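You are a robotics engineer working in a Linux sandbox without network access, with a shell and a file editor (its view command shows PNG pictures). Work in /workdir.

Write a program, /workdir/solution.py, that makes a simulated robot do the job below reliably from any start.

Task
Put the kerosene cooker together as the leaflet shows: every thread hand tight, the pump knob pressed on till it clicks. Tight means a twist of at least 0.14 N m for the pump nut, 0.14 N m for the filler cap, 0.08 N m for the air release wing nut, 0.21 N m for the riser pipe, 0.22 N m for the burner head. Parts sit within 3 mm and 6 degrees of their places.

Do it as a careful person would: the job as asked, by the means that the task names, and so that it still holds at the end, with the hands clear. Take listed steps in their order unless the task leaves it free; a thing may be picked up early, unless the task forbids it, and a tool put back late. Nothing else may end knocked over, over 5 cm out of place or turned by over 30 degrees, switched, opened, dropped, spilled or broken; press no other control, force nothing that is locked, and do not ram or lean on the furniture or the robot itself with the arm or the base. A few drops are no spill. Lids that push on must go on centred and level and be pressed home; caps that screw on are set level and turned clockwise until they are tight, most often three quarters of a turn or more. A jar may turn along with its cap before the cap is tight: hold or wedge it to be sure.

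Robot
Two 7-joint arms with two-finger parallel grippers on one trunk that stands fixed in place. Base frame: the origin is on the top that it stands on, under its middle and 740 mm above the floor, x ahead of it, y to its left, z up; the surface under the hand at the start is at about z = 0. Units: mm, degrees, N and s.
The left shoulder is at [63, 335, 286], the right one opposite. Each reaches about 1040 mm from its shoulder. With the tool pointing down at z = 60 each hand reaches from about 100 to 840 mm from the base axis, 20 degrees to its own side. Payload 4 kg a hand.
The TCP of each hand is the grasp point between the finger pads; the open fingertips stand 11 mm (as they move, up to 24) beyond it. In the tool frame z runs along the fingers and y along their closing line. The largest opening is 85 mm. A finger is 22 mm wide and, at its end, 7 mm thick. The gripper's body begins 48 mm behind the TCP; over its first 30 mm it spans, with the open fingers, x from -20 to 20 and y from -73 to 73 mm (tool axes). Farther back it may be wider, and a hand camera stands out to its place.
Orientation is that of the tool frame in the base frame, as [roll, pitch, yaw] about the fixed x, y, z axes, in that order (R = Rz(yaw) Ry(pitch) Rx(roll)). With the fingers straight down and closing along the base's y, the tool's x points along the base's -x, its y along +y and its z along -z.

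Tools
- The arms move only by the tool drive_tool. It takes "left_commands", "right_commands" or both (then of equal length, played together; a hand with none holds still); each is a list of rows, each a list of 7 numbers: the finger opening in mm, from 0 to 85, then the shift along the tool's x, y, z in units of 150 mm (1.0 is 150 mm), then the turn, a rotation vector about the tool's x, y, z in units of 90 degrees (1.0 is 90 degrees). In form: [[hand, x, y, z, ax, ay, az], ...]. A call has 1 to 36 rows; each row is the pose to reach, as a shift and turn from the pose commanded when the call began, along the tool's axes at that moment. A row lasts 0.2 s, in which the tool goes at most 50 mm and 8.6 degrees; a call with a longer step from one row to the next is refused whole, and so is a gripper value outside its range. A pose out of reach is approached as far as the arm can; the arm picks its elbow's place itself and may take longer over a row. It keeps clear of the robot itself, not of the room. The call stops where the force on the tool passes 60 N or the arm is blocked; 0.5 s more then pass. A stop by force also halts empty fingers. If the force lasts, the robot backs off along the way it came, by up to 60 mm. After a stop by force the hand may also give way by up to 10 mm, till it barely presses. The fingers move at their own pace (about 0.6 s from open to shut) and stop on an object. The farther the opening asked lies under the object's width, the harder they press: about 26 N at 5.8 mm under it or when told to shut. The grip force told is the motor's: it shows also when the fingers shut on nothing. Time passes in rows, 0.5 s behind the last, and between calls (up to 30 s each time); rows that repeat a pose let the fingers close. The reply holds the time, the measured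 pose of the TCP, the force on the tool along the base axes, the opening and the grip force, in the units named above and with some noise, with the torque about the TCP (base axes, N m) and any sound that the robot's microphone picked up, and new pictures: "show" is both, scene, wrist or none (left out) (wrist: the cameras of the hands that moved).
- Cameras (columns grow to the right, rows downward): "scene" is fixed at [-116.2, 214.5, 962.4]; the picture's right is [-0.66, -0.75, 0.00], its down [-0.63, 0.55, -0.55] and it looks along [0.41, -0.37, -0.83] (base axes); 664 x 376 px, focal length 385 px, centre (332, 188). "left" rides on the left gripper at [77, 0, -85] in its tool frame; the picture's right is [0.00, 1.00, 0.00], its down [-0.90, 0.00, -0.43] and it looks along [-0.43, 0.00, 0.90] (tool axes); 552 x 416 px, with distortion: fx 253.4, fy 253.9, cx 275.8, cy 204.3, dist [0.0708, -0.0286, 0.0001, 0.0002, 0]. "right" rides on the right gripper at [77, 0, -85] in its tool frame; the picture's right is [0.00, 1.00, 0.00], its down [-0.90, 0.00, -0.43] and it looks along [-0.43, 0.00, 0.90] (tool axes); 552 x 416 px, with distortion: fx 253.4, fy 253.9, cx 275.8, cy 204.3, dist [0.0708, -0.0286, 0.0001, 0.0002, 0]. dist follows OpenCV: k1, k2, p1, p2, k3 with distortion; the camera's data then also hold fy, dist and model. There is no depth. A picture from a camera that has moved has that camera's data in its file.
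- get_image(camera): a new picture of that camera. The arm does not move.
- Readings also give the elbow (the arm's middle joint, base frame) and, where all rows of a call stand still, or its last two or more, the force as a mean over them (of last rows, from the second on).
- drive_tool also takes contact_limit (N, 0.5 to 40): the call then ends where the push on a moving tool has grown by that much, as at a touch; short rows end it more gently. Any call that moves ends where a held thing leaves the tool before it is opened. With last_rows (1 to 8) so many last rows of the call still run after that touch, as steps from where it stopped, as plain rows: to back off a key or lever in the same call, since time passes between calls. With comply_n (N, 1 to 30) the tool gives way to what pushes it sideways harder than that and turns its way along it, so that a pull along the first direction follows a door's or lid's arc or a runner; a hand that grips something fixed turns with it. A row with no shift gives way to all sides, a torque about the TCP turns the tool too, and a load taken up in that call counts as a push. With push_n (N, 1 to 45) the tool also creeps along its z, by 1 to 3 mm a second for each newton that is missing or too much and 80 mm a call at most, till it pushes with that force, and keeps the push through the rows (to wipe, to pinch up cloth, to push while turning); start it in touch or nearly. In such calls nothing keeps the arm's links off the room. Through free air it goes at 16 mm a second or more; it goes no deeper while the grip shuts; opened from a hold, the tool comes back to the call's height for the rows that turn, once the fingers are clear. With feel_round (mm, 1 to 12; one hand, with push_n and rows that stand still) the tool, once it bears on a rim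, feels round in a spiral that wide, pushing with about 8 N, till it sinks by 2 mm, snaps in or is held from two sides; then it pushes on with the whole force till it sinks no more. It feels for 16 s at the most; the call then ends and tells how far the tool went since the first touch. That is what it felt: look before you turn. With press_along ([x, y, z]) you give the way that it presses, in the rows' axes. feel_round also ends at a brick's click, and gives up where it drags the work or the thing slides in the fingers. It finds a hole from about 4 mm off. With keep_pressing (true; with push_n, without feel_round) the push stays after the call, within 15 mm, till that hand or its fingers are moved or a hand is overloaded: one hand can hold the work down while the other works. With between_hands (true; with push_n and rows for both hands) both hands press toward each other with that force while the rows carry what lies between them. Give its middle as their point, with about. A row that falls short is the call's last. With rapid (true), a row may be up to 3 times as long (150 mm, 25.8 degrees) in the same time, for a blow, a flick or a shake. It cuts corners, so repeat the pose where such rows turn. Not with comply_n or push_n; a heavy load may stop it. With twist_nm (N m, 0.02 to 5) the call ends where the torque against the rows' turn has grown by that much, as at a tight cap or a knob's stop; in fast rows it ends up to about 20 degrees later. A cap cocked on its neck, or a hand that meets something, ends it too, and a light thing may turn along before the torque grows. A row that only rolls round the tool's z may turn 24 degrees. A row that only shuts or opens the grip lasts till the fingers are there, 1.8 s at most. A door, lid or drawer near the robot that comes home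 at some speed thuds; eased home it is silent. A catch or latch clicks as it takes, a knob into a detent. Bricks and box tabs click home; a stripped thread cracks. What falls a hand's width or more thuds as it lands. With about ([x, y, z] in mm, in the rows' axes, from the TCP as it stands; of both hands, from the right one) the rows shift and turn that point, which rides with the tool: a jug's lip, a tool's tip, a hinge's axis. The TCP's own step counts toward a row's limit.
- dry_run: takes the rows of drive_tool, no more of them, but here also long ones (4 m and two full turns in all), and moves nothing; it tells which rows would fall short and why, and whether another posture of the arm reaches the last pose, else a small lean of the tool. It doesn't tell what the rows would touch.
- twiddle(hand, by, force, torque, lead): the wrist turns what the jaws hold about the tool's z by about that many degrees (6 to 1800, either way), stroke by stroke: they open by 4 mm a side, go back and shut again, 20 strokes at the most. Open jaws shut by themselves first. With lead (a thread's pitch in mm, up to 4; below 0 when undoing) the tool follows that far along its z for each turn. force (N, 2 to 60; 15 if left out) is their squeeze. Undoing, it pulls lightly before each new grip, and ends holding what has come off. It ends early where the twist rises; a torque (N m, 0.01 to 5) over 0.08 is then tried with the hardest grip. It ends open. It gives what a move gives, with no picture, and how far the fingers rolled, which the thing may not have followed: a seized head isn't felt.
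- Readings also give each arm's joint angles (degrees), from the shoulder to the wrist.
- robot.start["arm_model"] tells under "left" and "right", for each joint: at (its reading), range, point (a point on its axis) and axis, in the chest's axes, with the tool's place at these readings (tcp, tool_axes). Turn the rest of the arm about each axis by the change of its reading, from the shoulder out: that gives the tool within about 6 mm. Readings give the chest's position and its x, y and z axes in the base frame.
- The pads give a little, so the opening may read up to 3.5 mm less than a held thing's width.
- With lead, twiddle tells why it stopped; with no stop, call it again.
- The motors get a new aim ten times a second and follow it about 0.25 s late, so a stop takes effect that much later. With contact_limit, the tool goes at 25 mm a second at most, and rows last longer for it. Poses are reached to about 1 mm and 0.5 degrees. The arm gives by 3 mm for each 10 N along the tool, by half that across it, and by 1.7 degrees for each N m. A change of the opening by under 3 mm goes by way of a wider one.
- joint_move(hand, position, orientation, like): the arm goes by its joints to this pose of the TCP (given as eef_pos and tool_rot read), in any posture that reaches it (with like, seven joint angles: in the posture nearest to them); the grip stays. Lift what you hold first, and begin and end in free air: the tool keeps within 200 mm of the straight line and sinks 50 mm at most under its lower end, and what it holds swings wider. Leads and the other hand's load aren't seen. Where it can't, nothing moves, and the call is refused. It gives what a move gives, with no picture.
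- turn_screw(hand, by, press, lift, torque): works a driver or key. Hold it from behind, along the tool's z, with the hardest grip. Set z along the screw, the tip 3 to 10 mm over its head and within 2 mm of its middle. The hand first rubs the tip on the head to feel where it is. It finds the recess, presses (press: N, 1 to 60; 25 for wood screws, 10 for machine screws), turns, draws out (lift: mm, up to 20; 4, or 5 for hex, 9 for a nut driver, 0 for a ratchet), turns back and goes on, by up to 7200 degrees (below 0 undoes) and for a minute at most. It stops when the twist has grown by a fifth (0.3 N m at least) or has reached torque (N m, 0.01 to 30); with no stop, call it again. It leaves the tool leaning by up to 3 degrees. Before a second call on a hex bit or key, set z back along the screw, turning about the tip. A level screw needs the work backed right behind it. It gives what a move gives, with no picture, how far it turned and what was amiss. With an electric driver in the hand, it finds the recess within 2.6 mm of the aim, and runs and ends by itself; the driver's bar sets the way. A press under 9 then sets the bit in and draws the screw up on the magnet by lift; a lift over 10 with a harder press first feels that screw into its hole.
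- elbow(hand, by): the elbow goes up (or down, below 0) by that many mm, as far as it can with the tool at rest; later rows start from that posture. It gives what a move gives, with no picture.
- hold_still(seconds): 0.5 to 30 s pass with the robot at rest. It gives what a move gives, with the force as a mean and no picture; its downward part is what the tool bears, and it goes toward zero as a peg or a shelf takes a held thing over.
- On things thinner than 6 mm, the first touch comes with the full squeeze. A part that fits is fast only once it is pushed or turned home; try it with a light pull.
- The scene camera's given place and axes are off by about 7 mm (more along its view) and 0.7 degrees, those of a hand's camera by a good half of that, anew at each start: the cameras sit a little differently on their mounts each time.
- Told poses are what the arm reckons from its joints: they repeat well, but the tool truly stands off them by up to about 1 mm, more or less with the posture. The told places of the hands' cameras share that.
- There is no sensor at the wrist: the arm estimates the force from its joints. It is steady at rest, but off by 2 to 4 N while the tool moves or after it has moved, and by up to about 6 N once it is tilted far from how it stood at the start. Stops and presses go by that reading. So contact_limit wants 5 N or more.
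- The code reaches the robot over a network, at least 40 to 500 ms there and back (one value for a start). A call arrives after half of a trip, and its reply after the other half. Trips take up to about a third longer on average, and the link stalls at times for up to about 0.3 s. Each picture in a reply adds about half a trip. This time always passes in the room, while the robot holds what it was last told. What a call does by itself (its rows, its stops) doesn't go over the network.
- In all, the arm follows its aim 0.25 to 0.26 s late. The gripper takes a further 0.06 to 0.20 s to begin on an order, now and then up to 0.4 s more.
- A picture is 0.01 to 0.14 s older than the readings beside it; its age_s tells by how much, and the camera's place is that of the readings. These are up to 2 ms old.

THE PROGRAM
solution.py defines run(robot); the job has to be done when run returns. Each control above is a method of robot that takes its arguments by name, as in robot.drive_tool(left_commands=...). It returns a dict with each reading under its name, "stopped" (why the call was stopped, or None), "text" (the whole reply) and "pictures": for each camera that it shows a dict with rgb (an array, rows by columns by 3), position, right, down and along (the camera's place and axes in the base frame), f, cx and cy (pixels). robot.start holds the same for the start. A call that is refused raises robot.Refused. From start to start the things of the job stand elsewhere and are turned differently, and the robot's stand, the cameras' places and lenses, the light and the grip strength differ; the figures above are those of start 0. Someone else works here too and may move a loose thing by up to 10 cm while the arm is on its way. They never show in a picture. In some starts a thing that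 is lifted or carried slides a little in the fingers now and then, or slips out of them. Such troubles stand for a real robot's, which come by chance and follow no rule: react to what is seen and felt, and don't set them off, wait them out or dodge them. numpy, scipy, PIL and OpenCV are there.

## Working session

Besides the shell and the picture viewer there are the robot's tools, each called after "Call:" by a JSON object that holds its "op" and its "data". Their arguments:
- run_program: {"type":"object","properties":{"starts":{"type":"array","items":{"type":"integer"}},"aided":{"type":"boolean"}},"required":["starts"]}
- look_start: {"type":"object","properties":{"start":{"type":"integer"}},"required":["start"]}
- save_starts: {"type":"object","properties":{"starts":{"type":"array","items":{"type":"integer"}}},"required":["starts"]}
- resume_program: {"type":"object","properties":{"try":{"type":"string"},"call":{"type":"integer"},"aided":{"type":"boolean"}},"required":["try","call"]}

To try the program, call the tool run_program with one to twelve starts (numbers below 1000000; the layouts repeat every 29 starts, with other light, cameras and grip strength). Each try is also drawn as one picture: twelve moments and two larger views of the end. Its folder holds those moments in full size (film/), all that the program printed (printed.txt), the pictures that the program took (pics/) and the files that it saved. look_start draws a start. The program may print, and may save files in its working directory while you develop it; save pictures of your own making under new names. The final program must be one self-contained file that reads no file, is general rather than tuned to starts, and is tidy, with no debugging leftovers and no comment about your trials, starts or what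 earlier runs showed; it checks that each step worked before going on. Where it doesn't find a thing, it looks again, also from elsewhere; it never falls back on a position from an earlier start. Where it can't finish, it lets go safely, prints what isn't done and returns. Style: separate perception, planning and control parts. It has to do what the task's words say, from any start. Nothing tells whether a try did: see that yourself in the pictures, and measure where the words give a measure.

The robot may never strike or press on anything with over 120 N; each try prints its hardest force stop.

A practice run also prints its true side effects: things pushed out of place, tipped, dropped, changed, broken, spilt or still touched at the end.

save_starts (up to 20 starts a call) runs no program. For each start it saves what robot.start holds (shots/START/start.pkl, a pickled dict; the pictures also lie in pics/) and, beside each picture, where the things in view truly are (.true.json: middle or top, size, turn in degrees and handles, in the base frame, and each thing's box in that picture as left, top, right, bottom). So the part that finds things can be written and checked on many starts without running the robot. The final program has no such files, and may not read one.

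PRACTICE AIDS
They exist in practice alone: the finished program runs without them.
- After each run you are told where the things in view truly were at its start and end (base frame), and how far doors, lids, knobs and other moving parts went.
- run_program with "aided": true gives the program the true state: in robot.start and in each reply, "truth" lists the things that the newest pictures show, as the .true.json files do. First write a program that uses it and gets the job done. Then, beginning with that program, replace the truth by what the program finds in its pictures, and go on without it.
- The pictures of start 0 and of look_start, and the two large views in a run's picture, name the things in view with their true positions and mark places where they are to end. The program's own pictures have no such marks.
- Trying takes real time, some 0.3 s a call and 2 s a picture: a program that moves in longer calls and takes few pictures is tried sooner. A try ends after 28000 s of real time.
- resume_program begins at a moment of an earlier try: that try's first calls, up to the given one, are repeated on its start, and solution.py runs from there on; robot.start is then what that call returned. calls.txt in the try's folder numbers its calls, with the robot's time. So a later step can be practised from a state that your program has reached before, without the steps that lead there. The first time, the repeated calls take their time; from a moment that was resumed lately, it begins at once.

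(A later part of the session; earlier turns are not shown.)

```bash
cd /workdir/src; cat n_job.py
```

```text
# =============================================================================
# Control: putting the cooker together
# =============================================================================

SQUEEZE = 8.0           # how far under a part's width the fingers are told to shut
FIRM_TWIST = 0.3        # N m: more than any thread needs, and less than turns the tank along
PECKS = (0, 1.8, -1.8, 3.6, -3.6)   # where along the pads to try a part that lands on a rim
ATTEMPTS = 10


class Job:
    def __init__(self, robot):
        self.bench = Bench(robot)
        self.planner = Planner(self.bench.room, [arm.linkage for arm in self.bench.arms])
        self.arm, self.goal = self.bench.arms[0], self.bench.arms[0].aim    # the arm that worked last, and where it was sent

    def carry_out(self, step):
        """Fetch the part for a step and mount it; after a setback, find it again and start over."""
        lost, staged, self.planner.shunned = None, False, []
        for _ in range(ATTEMPTS):
            try:
                self.put_back(self.arm)
                thing, lost = self.locate(step, lost), None
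                if not step.needs_force and self.is_seated(thing, step):
                    return self.bench.count_as_fitted(thing)
                plan = self.take(thing, step, staged)
                if plan.spot is None:
                    return self.mount(self.arm, step)
                self.set_down(self.arm, plan.spot)
                staged = True
            except Setback as setback:
                print(f"{step.kind.name}: {setback}")
                self.planner.shunned.append((self.arm.linkage, self.goal))
                lost, staged = lost if setback.spot is None else setback.spot, False
        raise Impasse(f"the {step.kind.name} could not be mounted")

    def approach(self, arm, pose):
        self.arm, self.goal = arm, pose
        self.bench.travel(arm, pose)

    def locate(self, step, lost):
        """Find the part for a step; one that was lost at a spot over its seat may have dropped onto that."""
        if lost is None:
            return self.bench.likeliest_loose(step.kind) or self.bench.search(step.kind)
        if max(flat_distance(point, self.seat_of(step)[:3, 3]) for point in (lost, self.arm.aim[:3, 3])) < 50 + step.kind.radius:
            self.back_off(self.arm, step.kind.holds[0].width + SEAT_GAP)
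            seen = self.inspect_seat(self.arm, step)
            if seen.quality > LIKELY or credible(seen) and not step.thread:
                self.bench.room.add(seen)
                return seen
        return self.bench.search(step.kind, lost)

    def plan(self, thing, step, staged):
        """How to take a part; one that was set down for a better grip shouldn't be set down the same way again."""
        for most_tilt in [tilt_of(thing.pose) - 45] * staged + [tilt_of(thing.pose) + 10]:
            plan = self.planner.choose(thing, step, self.bench.tank.pose, most_tilt, self.arm.linkage)
            if plan:
                return plan
        self.bench.room.remove(thing)
        raise Setback("there is no way to take it", thing.middle)

    def take(self, thing, step, staged):
        """Close in on a part, looking at it on the way, and lift it; tell the plan."""
        for allowed in (6, 6, 9, 12):
            plan = self.plan(thing, step, staged)
            arm, part = self.bench.arm_of(plan.linkage), plan.part
            self.approach(arm, self.planner.stand_off(arm.linkage, part @ plan.grip.pose).pose)
            arm.grip(plan.grip.hold.width + PICK_GAP)
            for nearer in (False, True):
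                if nearer:
                    arm.glide(part @ plan.grip.pose @ shift(z=-45))
                thing = self.bench.confirm(arm, thing)
                part = turned_like(thing.kind, thing.pose, plan.part)
                if pose_gap(part, plan.part, thing.kind.radius) > allowed:
                    break
            else:
                self.lift(arm, thing, part, plan.grip)
                return plan
        raise Setback("the pictures of it don't agree")

    def lift(self, arm, thing, part, grip):
        tool, opening = part @ grip.pose, arm.opening
        arrived = not arm.probe(tool, 10, pace=5) or pose_gap(arm.pose, tool, 0) < 2
        if arrived and lies_flat(thing, self.bench.room.things):
            arm.probe(shift(z=-7) @ tool, 5, pace=1)
            arm.glide(shift(z=0.5) @ arm.aim)
        if arrived:
            arm.grip(grip.hold.width - SQUEEZE)
        if not arrived or not arm.holds(grip.hold) or arm.width > grip.hold.width + 2.5:
            arm.grip(opening)
            arm.glide(tool @ shift(z=-60))
            self.bench.replace(thing, None)
            raise Setback("the fingers didn't close on it" if arrived else "the hand met something on the way to it", thing.middle)
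        held = inverse(arm.pose) @ part
        arm.load = Load(thing.kind, grip, shift(*(held - inverse(grip.pose))[:3, 3] * [1, 0, 1]) @ inverse(grip.pose), part)
        self.bench.room.remove(thing)
        arm.glide((raised(arm.linkage, tool, self.planner.lift_needed(thing.kind, part)) or self.planner.stand_off(arm.linkage, tool)).pose, 20)

    def check_hold(self, arm):
        """Look at the part in a hand, which may have slid; tell the view."""
        view = arm.look().mask_fingers()
        seen = find_in_hand(view, arm.load.kind, arm.load.held, self.bench.room.things)
        if seen.quality > DOUBTFUL:
            arm.load.held = seen.pose
        return view

    def back_off(self, arm, opening):
        """Let go, and draw the hand back."""
        arm.load = None
        if arm.opening < opening:
            arm.grip(opening)
        if posture(arm.linkage, arm.aim @ shift(z=-45)):
            arm.glide(arm.aim @ shift(z=-45), 15)

    def lower(self, arm, height, give, offsets=(0,)):
        """Lower the held part until it rests within `give` of a height, trying it at some offsets along the pads."""
        start, aside = arm.aim, unit(np.cross(arm.aim[:3, 1], Z))

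        def excess():
            return (arm.pose @ arm.load.held)[2, 3] - height

        for offset in offsets:
            if offset:
                arm.glide(shift(z=start[2, 3] - arm.aim[2, 3]) @ arm.aim, 8)
                arm.glide(shift(*offset * aside) @ start)
            if arm.probe(shift(z=-excess() - 6) @ arm.aim, 6) and excess() <= give:
                return True
        return False

    def set_down(self, arm, spot):
        """Stand the held part on the table, or a rod in its hole."""
        load, in_hole = arm.load, arm.load.kind in RODS and tilt_of(spot) < 30
        self.approach(arm, shift(z=45) @ spot @ inverse(load.held))
        self.check_hold(arm)
        arm.glide(shift(z=38 if in_hole else 8) @ spot @ inverse(load.held))
        self.lower(arm, spot[2, 3], 15, PECKS if in_hole else (0,))
        self.bench.room.add(Thing(load.kind, spot))
        self.back_off(arm, load.grip.hold.width + SEAT_GAP)

    def put_back(self, arm):
        """Return what a failed attempt has left in a hand, turning the hand as it was when it took it."""
        load = arm.load
        if load:
            spot = pose_of(load.origin[:3, 3], (load.origin @ load.grip.pose @ load.held)[:3, :3])
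            lowest = [carry(pose, load.kind.hull)[:, 2].min() for pose in (load.origin, spot)]
            self.set_down(arm, shift(z=lowest[0] - lowest[1]) @ spot)

    def mount(self, arm, step):
        opening = arm.load.grip.hold.width + SEAT_GAP
        spin, sweep = self.insert(arm, step)
        screwing = step.thread and Screwing(arm, step, spin, sweep)
        if screwing:
            screwing.tighten()
        elif step.needs_force:
            self.click_home(arm)
        self.back_off(arm, opening)
        above, opening, seen = arm.aim, arm.opening, self.inspect_seat(arm, step)
        seated = self.is_seated(seen, step)
        if screwing and seen.quality > LIKELY and not seated:
            self.approach(arm, above)
            arm.grip(opening)
            screwing.undo()
        if not step.needs_force and not (credible(seen) and seated):
            raise Setback("it doesn't sit in its place", seen.middle)
        self.bench.count_as_fitted(seen if seen.quality > LIKELY and seated else Thing(step.kind, self.seat_of(step) @ turn(Z, spin)))

    def align(self, arm, step):
        """Bring the held part to just above what it goes onto; tell its turn there and the sweep of a stroke."""
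        load, tank = arm.load, self.bench.tank

        def tool(height):
            return tank.pose @ shift(*step.at, step.entry + height) @ turn(Z, spin) @ inverse(load.held)

        for _ in range(4):
            slid = pose_gap(inverse(load.held), load.grip.pose, 30) > 3
            cost, spin, sweep = self.planner.seating(arm.linkage, Grip(load.grip.hold, inverse(load.held), 1) if slid else load.grip, step, tank.pose)
            if cost == math.inf:
                raise Setback("this grip can't seat it")
            self.approach(arm, tool(HOVER))
            for height, lower, allowed in ((HOVER, 7, 6), (7, 2.5, 2.5)):
                view = self.check_hold(arm)
                self.bench.sight_cooker(view, [(load.kind.solids, view.tool @ load.held)])
                if pose_gap(arm.aim, tool(height), 20) > allowed:
                    break
                arm.glide(tool(lower), 8)
            else:
                return spin, sweep
        raise Setback("it can't be lined up")

    def insert(self, arm, step):
        """Lower the held part until it rests on its seat or thread; tell its turn and the sweep of a stroke."""
        for by_feel in (False, False, True, True):
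            spin, sweep = self.align(arm, step)
            start = arm.aim
            if self.lower(arm, step.seat, step.give, (0,) if by_feel else PECKS):
                return spin, sweep
            if by_feel:
                arm.feel_round()
                if self.lower(arm, step.seat, step.give):
                    return spin, sweep
            arm.glide(shift(z=start[2, 3] - arm.aim[2, 3] + 10) @ arm.aim, 8)
        raise Setback("it doesn't go on")

    def click_home(self, arm):
        for force in (18, 30):
            arm.probe(shift(z=-16) @ arm.aim, force)
            if any("snap" in sound for sound in arm.sounds[-4:]):
                return
        arm.glide(shift(z=30) @ arm.aim, 8)
        raise Setback("it doesn't click")

    def seat_of(self, step):
        return self.bench.tank.pose @ step.place

    def is_seated(self, thing, step):
        return np.linalg.norm((thing.pose - self.seat_of(step))[:3, 3]) < 2.5 and tilt_of(thing.pose) < 5

    def inspect_seat(self, arm, step):
        """The part as it sits on the cooker; while there is doubt, look at it from other sides too."""
        room, views = self.bench.room, []
        seen = expected = Thing(step.kind, self.seat_of(step), 0.0)
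        at_hand = [arm.look().mask_fingers()] if flat_distance(arm.aim[:3, 3], expected.middle) < 130 else []
        room.add(expected)
        try:
            for view in itertools.chain(at_hand, self.bench.views_around(expected.middle, step.seat + step.kind.height + 70)):
                views.append(view)
                self.bench.sight_cooker(view, [expected.body])
                seen = find_on_cooker(views, step.kind, self.seat_of(step), room.apart_from(expected))
                if seen.quality > LIKELY and self.is_seated(seen, step):
                    break
        finally:
            room.remove(expected)
        return seen

    def stand_clear(self):
        """Put down what a hand still holds, and take both hands away from the work."""
        for arm in self.bench.arms:
            try:
                self.put_back(arm)
                if self.bench.tank:
                    self.bench.park(arm, beads([self.bench.tank.middle, self.bench.tank.middle + 500 * Z]))
            except Setback as setback:
                print(f"while standing clear: {setback}")


class Screwing:
    """Turns a part that rests on its thread, stroke by stroke."""

    def __init__(self, arm, step, spin, sweep):
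        self.arm, self.step, self.load, self.hold = arm, step, arm.load, arm.load.grip.hold
        self.first, self.last, self.angle, self.turned = spin, spin - sweep, spin, 0.0
        self.frame = shift(*(arm.aim @ arm.load.held)[:3, 3]) @ turn(Z, heading((arm.aim @ arm.load.held)[:3, 0]) - spin)
        self.grip = inverse(arm.load.held)
        self.needed = 360 * step.thread.travel / step.thread.pitch

    def sunk(self, turned):
        return shift(z=-np.clip(turned, 0, self.needed) * self.step.thread.pitch / 360) @ self.frame

    def stroke(self, end, limit=FIRM_TWIST):
        """Turn the part until an angle or a twist is reached, and let go of it; tell whether it resisted."""
        arm, turned = self.arm, self.turned + self.angle - end
        poses = arc(shift(z=-0.5) @ self.sunk(turned), self.grip, self.angle, end, gently=turned > self.needed - 120)
        stopped = arm.drive(poses + poses[-1:], twist_nm=limit)
        if stopped:
            middle = (self.angle + end) / 2
            end = middle + heading((inverse(self.frame @ turn(Z, middle)) @ arm.aim @ inverse(self.grip))[:3, 0])
        self.turned, self.angle, twist = self.turned + self.angle - end, end, arm.twist
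        arm.load = None
        arm.grip(turning_width(self.step.kind, self.hold) + SEAT_GAP)
        return stopped or twist - arm.twist > FIRM_TWIST

    def take_hold(self, start):
        """Turn the open hand back to an angle, or as far as a flat part allows, and close it again."""
        arm, period = self.arm, self.step.kind.period
        if not self.hold.is_round:
            start = self.angle + period * int((start - self.angle) / period + 0.03 * np.sign(start - self.angle))
        self.grip, self.frame[2, 3] = self.load.grip.pose, self.step.seat + self.step.thread.travel
        poses = arc(self.sunk(self.turned), self.grip, self.angle, start)
        stopped = arm.drive(straight_line(arm.aim, poses[0], 10) + poses[1:], self.hold.width - SQUEEZE)
        self.angle, self.load.held = start, inverse(self.grip)
        if stopped or not arm.holds(self.hold):
            raise Setback("the fingers lost it between two strokes", self.frame[:3, 3])
        arm.load = self.load

    def tighten(self):
        """Go on until the part has twice met resistance at the end of its thread, or the pads have long been slipping on it."""
        at_end = in_a_row = 0
        while self.turned < self.needed + 720:
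            slipping = self.hold.is_round and self.turned > self.needed + 90
            end = max(self.last, self.angle - 40) if in_a_row else self.last
            resisted = self.stroke(end, self.step.thread.tight + 0.05 if slipping else FIRM_TWIST)
            at_end += resisted and self.turned > 0.85 * self.needed
            in_a_row = (in_a_row + 1) * resisted
            if 2 in (at_end, in_a_row):
                return None if self.turned > 0.6 * self.needed else self.undo()
            self.take_hold(self.first)
        if self.comes_off():
            raise Setback("the thread didn't catch")

    def comes_off(self):
        """Pull lightly at the part; if it stays, let go of it."""
        arm, start = self.arm, self.arm.aim
        if not arm.probe(shift(z=self.step.entry + 10 - (start @ self.load.held)[2, 3]) @ start, 7):
            return True
        arm.load = None
        arm.drive([start], self.hold.width + SEAT_GAP)
        return False

    def undo(self):
        """Unscrew a part that has jammed, and lift it off."""
        self.turned = min(self.turned, self.needed)
        for _ in range(2 + int((self.turned + 100) / (self.first - self.last))):
            self.take_hold(self.last)
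            self.stroke(self.first, 2 * FIRM_TWIST)
        self.take_hold(self.angle)
        if self.comes_off():
            raise Setback("it jammed on the thread")
        raise Impasse(f"the {self.step.kind.name} neither goes home nor comes off")


def run(robot):
    job, steps = Job(robot), list(STEPS)
    try:
        job.bench.survey()
        while steps:
            job.carry_out(steps[0])
            print(f"{steps.pop(0).kind.name}: done")
    except (Setback, Impasse) as trouble:
        print(f"Stopped: {trouble}. Not done: {', '.join(step.kind.name for step in steps)}.")
    job.stand_clear()
```

```bash
cd /workdir/src; cat k_grasp.py l_arm.py
```

```text
LEANS = (0, *(side * lean for lean in (8, 16, 25, 35, 42, 50, 58, 75, 90, 122, 130, 138, 145, 165) for side in (-1, 1)), 180)
PICK_GAP, SEAT_GAP = 15.0, 7.0      # by how much the open fingers clear a part, on the table and on the cooker
STAND_OFFS = (120, 95, 70)          # how far from a part the hand stops to look at it
HOVER = 25.0                        # how far above its entry a part stops to be lined up


@dataclass(frozen=True, eq=False)
class Grip:
    hold: Hold
    pose: np.ndarray    # of the tool, in the part's frame
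    merit: float        # the share of the hold that the pads cover well


@lru_cache(maxsize=None)
def grips(hold, lean):
    """The ways to close on a hold with the tool leaning from the part's axis by some degrees, the best first."""
    axes = turn(Y, lean) @ turn(X, 180)
    across, along = axes[:3, 0], axes[:3, 2]
    if abs(lean) < 60:
        ends = lattice(span(14, 2), [0], hold.floor + 11 * abs(across[2]) + np.arange(hold.high - hold.floor))
    else:
        ends = lattice(span(14, 1), [0], np.arange(hold.low - 6, hold.high + 6))
        ends = ends[ends[:, 0] * np.sign(along[0]) + 11 * abs(across[0]) < hold.width / 2 + 0.5]
    band = np.linspace(hold.low, hold.high, 13)[:, None] * Z - ends[:, None]
    sideways, depth = band @ across, -band @ along
    cover = np.clip((11 - np.abs(sideways)) / 5, 0, 1) * np.clip(depth / 2.5, 0, 1) * (depth < 36)
    merits = cover.mean(1) - 0.01 * np.abs(sideways.mean(1)) - 0.001 * depth.mean(1)
    frame = turn(Z, hold.frame[0]) @ shift(y=hold.frame[1])
    return [Grip(hold, frame @ shift(*ends[k] - fingertip(hold.width) * along) @ axes, merits[k])
            for k in np.argsort(-merits) if merits[k] > hold.least]


def turning_width(kind, hold):
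    """How far apart the fingers must be to turn around a part."""
    return hold.width if hold.is_round else 2 * kind.hull[:, 0].max()


def squared_up(pose):
    """The same pose of a round part, turned about its axis so that its y is level."""
    up = pose[2, :3]
    return pose @ turn(Z, heading(up)) if math.hypot(up[0], up[1]) > 0.01 else pose


def turned_like(kind, pose, like):
    """The same pose of a part, turned about its axis to be as near as it can to another."""
    spin = heading(pose[:3, :3].T @ like[:3, 0])
    return pose @ turn(Z, spin - wrapped(spin, kind.period) if kind.period else spin)


@dataclass
class Plan:
    """How an arm takes a part and where it brings it: to its seat, or to a spot on the table for a better grip."""
    cost: float
    linkage: Linkage
    grip: Grip
    part: np.ndarray            # the pose of the part, turned about its axis as the grip needs it
    spot: np.ndarray = None     # its pose on the table, if it doesn't go to its seat


class Planner:
    """Finds grips that fit both where a part lies and where it goes."""

    def __init__(self, room, linkages):
        self.room, self.linkages = room, linkages
        self.shunned = []   # the arms and poses of the tool with which an attempt has failed
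        self.outlooks = {}

    def stand_off(self, linkage, tool):
        return next(filter(None, (posture(linkage, tool @ shift(z=-back)) for back in STAND_OFFS)), None)

    def lift_needed(self, kind, part):
        """How far a part has to rise to clear what stands around it."""
        return max(60, self.room.height_around(part[:3, 3], kind.radius + 100) + 25 - carry(part, kind.hull)[:, 2].min())

    def stance(self, linkage, kind, part, grip, gap):
        """What speaks against a hand holding a part at a pose, coming or leaving; infinite if it can't."""
        room, tool, width = self.room, part @ grip.pose, min(85.0, grip.hold.width + gap)
        hand, here = carry(tool, hand_points(width)), posture(linkage, tool)
        back = here and self.stand_off(linkage, tool)
        if not back or hand[:, 2].min() < 0.5 or hand[hand_points(width)[:, 2] < -20, 2].min() < 8:
            return math.inf
        other = next(other for other in self.linkages if other is not linkage)
        spare = min(robot_gap(linkage, end.joints, width, beads([other.foot, other.shoulder + 60 * Z])) for end in (here, back))
        clear = math.inf
        for pose, opening in ((tool, width), (tool, grip.hold.width), (tool @ shift(z=-50), width)):
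            clear = min(clear, room.clearance(pose, opening)) if clear > 0.5 and spare > -12 else 0
        if clear <= 0.5:
            return math.inf
        needed = self.lift_needed(kind, part)
        top = raised(linkage, tool, needed)
        short = needed - (top.pose[2, 3] - tool[2, 3] if top else 0)
        distrust = sum((3 if arm is linkage else 1.5) * max(0.0, 1 - pose_gap(tool, pose, 200) / 400) for arm, pose in self.shunned)
        return (3 / (1 + clear) + max(0.0, 1 - spare / 25) + 0.1 * room.trespass(np.concatenate([hand, carry(back.pose, hand_points(width))]))
                + short / 25 + (STAND_OFFS[0] - np.linalg.norm((back.pose - tool)[:3, 3])) / 50
                + abs(here.joints[6]) / 300 + 0.2 * (abs(here.joints[5]) < 15) + distrust)

    def picks(self, linkage, thing, hold, lean):
        """For each grip of that lean that can take the part: the cost, and the part's pose as the grip needs it."""
        kind, ways, best = thing.kind, grips(hold, lean), {}
        tips = np.array([carry(grip.pose, np.concatenate([pad.corners for pad in pads(hold.width)])) for grip in ways]).reshape(-1, 3)
        for spin in np.arange(0, 360, kind.period or 15) if ways else ():
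            part = (thing.pose if kind.period else squared_up(thing.pose)) @ turn(Z, spin)
            points = carry(part, tips)
            fits = (points[:, 2] - floor_under(points, self.room.things)).reshape(len(ways), -1).min(1) > 0.9
            if fits.any():
                grip = ways[np.argmax(fits)]
                cost = self.stance(linkage, kind, part, grip, PICK_GAP) + 3 * (1 - grip.merit)
                cost += abs((part @ grip.pose)[2, 1]) + max(0.0, tilt_of(part @ grip.pose @ turn(X, 180)) - 35) / 20
                if cost < best.get(grip, (math.inf,))[0]:
                    best[grip] = cost, part
        return best

    def seating(self, linkage, grip, step, tank):
        """The cost of seating a part, its turn about its axis as it goes on, and the sweep of a screwing stroke."""
        kind, pitch = step.kind, 10 if step.thread else step.kind.period or 15
        seat = tank @ step.place @ shift(z=1 if step.thread else 2.5)
        gap = SEAT_GAP + (turning_width(kind, grip.hold) - grip.hold.width if step.thread else 0)
        spins = np.arange(0, 360, pitch)
        costs = np.array([self.stance(linkage, kind, seat @ turn(Z, spin), grip, gap) for spin in spins])
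        hover = tank @ shift(*step.at, step.entry + HOVER + 5)
        starts = np.array([0 if posture(linkage, hover @ turn(Z, spin) @ grip.pose) else math.inf for spin in spins])
        if not step.thread:
            return (costs + starts).min(), spins[np.argmin(costs + starts)], 0
        best = math.inf, 0, 0
        for sweep in range(40, 241, pitch) if grip.hold.is_round else (kind.period,):
            worst = np.max([np.roll(costs, k) for k in range(sweep // pitch + 1)], axis=0) + starts + 100 / sweep
            best = min(best, (worst.min(), spins[np.argmin(worst)], sweep))
        return best

    def spots(self, linkage, thing, finishers):
        """Open places on the table that this arm reaches with ease, and so does one that can seat the part."""
        cells = self.room.cells
        awkward = [np.maximum(0, np.abs(np.linalg.norm(cells - arm.foot[:2], axis=1) - 440) - 130) for arm in (linkage, *finishers)]
        room = self.room.elbow_room()
        worth = np.minimum(room, 80 + thing.kind.radius) - awkward[0] - np.min(awkward[1:], axis=0) - 0.02 * cdist(cells, [thing.middle[:2]])[:, 0]
        worth += 0.4 * np.minimum(0, cdist(cells, self.room.feet[:, :2]).min(1) - 280)
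        worth[room < thing.kind.radius + 8] = -math.inf
        for _ in range(3):
            if worth.max() > -120:
                spot = cells[np.argmax(worth)]
                worth[np.linalg.norm(cells - spot, axis=1) < 90] = -math.inf
                yield spot

    def outlook(self, thing):
        """How much harder than usual it will be to take a lying part with a grip that can raise it."""
        key = thing.pose.round(1).tobytes()
        if key not in self.outlooks:
            lean = min(LEANS, key=lambda lean: abs(tilt_of(thing.pose) - 40 - lean))
            costs = [cost for linkage in self.linkages for side in (1, -1)
                     for cost, _ in self.picks(linkage, thing, thing.kind.holds[0], side * lean).values()]
            self.outlooks[key] = np.clip(min(costs, default=math.inf) - 4, 0, 15)
        return self.outlooks[key]

    def staging(self, linkage, grip, thing, tilts, spots):
        """The cost of setting a part down at one of some tilts, and its pose there."""
        kind, best = thing.kind, (math.inf, None)
        for tilt in tilts:
            lying = turn(grip.pose[:3, 1], tilt)
            slant = tilt_of(lying @ grip.pose @ turn(X, 180))
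            for (rank, spot), spin in itertools.product(enumerate(spots), range(0, 360, 30)) if slant < 60 else ():
                axes = turn(Z, spin) @ lying
                cost = abs(tilt) / 30 + 0.2 * rank + max(0.0, slant - 35) / 20 + 2 * abs(axes[:2, 2] @ unit(spot - linkage.foot[:2]))
                if cost < best[0]:
                    part = settled(kind, shift(*spot) @ axes @ shift(*-kind.middle), self.room.things)
                    cost += self.stance(linkage, kind, part, grip, SEAT_GAP)
                    if tilt and cost < best[0]:
                        cost += self.outlook(Thing(kind, part))
                    best = min(best, (cost, part), key=lambda entry: entry[0])
        return best

    def choose(self, thing, step, tank, most_tilt, last_used):
        """The best plan for a part, or None; it may be set down on the way at any tilt up to `most_tilt`."""
        self.room.refresh(without=thing)
        kind, self.outlooks = thing.kind, {}
        seating = lru_cache(maxsize=None)(lambda linkage, grip: self.seating(linkage, grip, step, tank)[0])
        tilts = sorted({side * rest for rest in kind.rests for side in (1, -1) if rest <= most_tilt})

        @lru_cache(maxsize=None)
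        def spots(linkage):
            able = ([arm for arm in self.linkages if seating(arm, grip) < math.inf] for lean in LEANS[:7] for grip in grips(kind.holds[0], lean)[:1])
            return list(self.spots(linkage, thing, next(filter(None, able), self.linkages)))

        best = Plan(math.inf, None, None, None)
        for lean, hold, linkage in itertools.product(LEANS, kind.holds, self.linkages):
            direct = abs(lean) / (2.5 if step.thread else 4 if 0 in tilts else 12) + 0.5 * (linkage is not last_used)
            if abs(lean) > (90 if kind in RODS else 60) or step.thread and hold is not kind.holds[0] or kind in SMALL_PARTS and 1 < tilt_of(thing.pose) < 45:
                direct = math.inf
            staged = 5 + abs(lean) / 40 if tilts else math.inf
            if min(direct, staged) + 0.6 < best.cost and abs(abs(lean) - tilt_of(thing.pose)) < 62:
                for grip, (cost, part) in self.picks(linkage, thing, hold, lean).items():
                    if cost + direct < best.cost:
                        best = min(best, Plan(cost + direct + seating(linkage, grip), linkage, grip, part), key=lambda plan: plan.cost)
                    if cost + staged < best.cost:
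                        extra, spot = self.staging(linkage, grip, thing, tilts, spots(linkage))
                        best = min(best, Plan(cost + staged + extra, linkage, grip, part, spot), key=lambda plan: plan.cost)
        self.room.refresh()
        return best if best.cost < math.inf else None


# =============================================================================
# Control: the arms
# =============================================================================

class Setback(Exception):
    """Something didn't work out as planned; `spot` tells where a part was lost, if one was."""

    def __init__(self, message, spot=None):
        super().__init__(message)
        self.spot = spot


class Impasse(Exception):
    """The job can't be finished."""


@dataclass
class Load:
    """A part in a hand."""
    kind: Kind
    grip: Grip          # as it was planned
    held: np.ndarray    # its pose in the tool's frame, as it was last seen
    origin: np.ndarray  # where it was taken from


class Arm:
    """One arm with its hand and camera; `aim` is the pose that the tool was last told to take."""

    def __init__(self, robot, side):
        self.robot, self.side, self.load, self.sounds = robot, side, None, []
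        self.linkage = Linkage(robot.start["arm_model"][side], np.array(robot.start["chest position"]))
        self.note(robot.start)
        self.aim, self.opening = self.pose, min(85.0, self.width)
        self.told_mount = inverse(self.pose) @ camera_pose(robot.start["pictures"][side])
        self.lens = Lens(self.told_mount)

    def note(self, reply):
        read = {key[len(self.side) + 1:]: value for key, value in reply.items() if key.startswith(self.side)}
        self.pose = pose_of(read["eef_pos"], Rotation.from_euler("xyz", read["tool_rot"], degrees=True).as_matrix())
        self.joints, self.width, self.squeeze = np.array(read["joint angles"]), read["width"], read["gripper_force"]
        self.twist = read["wrist_torque"][2]
        self.fell_short = any("out of reach" in key for key in read)
        self.sounds.append(str(reply.get("heard", "")))

    def call(self, control, **arguments):
        try:
            reply = getattr(self.robot, control)(**arguments)
        except self.robot.Refused as refusal:
            raise Setback(f"the {self.side} arm refused a move ({refusal})") from None
        before = self.pose[:3, 3]
        self.note(reply)
        if self.load and not self.holds(self.load.grip.hold):
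            self.aim, way, hold, self.load = self.pose, self.pose[:3, 3] - before, self.load.grip.hold, None
            self.grip(hold.width + SEAT_GAP)
            raise Setback("it slipped out of the fingers", self.pose[:3, 3] - min(200, np.linalg.norm(way)) * unit(way))
        return reply

    def holds(self, hold):
        return self.width > hold.width - min(4.5, 0.45 * hold.width)

    @property
    def posture(self):
        return Posture(self.joints, self.aim)

    @property
    def outline(self):
        return skeleton(self.linkage, self.joints)[0]

    @property
    def cargo(self):
        """Points of the part in the hand, in the tool's frame."""
        if not self.load:
            return np.zeros((0, 3))
        return carry(self.load.held, self.load.kind.points[::1 + len(self.load.kind.points) // 200])

    def drive(self, poses, opening=None, **options):
        """Lead the tool through the poses, a row each, and then set the fingers; tell whether it was stopped."""
        rows = [(self.opening, pose) for pose in poses]
        if opening is not None:
            rows.append((float(np.clip(opening, 0, 85)), poses[-1] if poses else self.aim))
        for first in range(0, len(rows), 36):
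            openings, goals = zip(*rows[first:first + 36])
            steps = [inverse(self.aim) @ goal for goal in goals]
            commands = np.c_[openings, [step[:3, 3] / 150 for step in steps], unwrapped(map(rotation_vector, steps)) / 90]
            self.reply = self.call("drive_tool", **{self.side + "_commands": commands.round(6).tolist()}, **options)
            stopped = self.reply["stopped"]
            if stopped or "push_n" in options:
                self.aim = nearest_on_way([self.aim, *goals], self.pose) if "row's line" in str(stopped) else self.pose
                return True
            self.aim, self.opening = goals[-1], openings[-1]
            if self.fell_short and np.linalg.norm((self.pose - self.aim)[:3, 3]) > 3:
                self.aim = self.pose
                raise Setback(f"the {self.side} arm fell short of its aim")
        return False

    def glide(self, pose, pace=35):
        """Go to a pose along a straight line, at most `pace` millimetres a row."""
        if self.drive(straight_line(self.aim, pose, pace)):
            raise Setback(f"the {self.side} hand met something")

    def probe(self, pose, force, pace=2):
        """Go slowly toward a pose until the hand meets a force; tell whether it did."""
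        return self.drive(straight_line(self.aim, pose, pace), contact_limit=force)

    def feel_round(self):
        """Rub a held part in a spiral on what it bears on, until it sinks in."""
        self.drive([self.aim] * 2, push_n=8, feel_round=4, press_along=(-self.aim[2, :3]).tolist())

    def swing(self, goal):
        """Go to a posture by the joints."""
        angles = Rotation.from_matrix(goal.pose[:3, :3]).as_euler("xyz", degrees=True)
        stopped = self.call("joint_move", hand=self.side, position=goal.pose[:3, 3].tolist(),
                            orientation=angles.tolist(), like=goal.joints.tolist())["stopped"]
        self.aim = self.pose if stopped else goal.pose
        if stopped:
            raise Setback(f"the {self.side} arm was stopped on its way")

    def follow(self, route):
        for goal in route.postures:
            if goes_straight(self.posture, goal):
                self.glide(goal.pose)
            else:
                self.swing(goal)

    def grip(self, opening):
        self.drive([], opening)

    def lift_elbow(self):
        """Rolling the hand to and fro lets the elbow sag sideways; bring it back on top, clear of the work."""
        if abs(self.joints[2]) > 30:
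            self.glide((raised(self.linkage, self.aim, CRUISE - self.aim[2, 3]) or self.posture).pose)
            self.call("elbow", hand=self.side, by=300)

    def look(self):
        """Take a picture, in free air."""
        self.drive([self.aim], show="wrist")
        picture = self.reply["pictures"][self.side]
        self.aim = pose_of(self.pose[:3, 3], camera_pose(picture)[:3, :3] @ self.told_mount[:3, :3].T)
        return View(picture, self.lens, self.aim, self.width)
```

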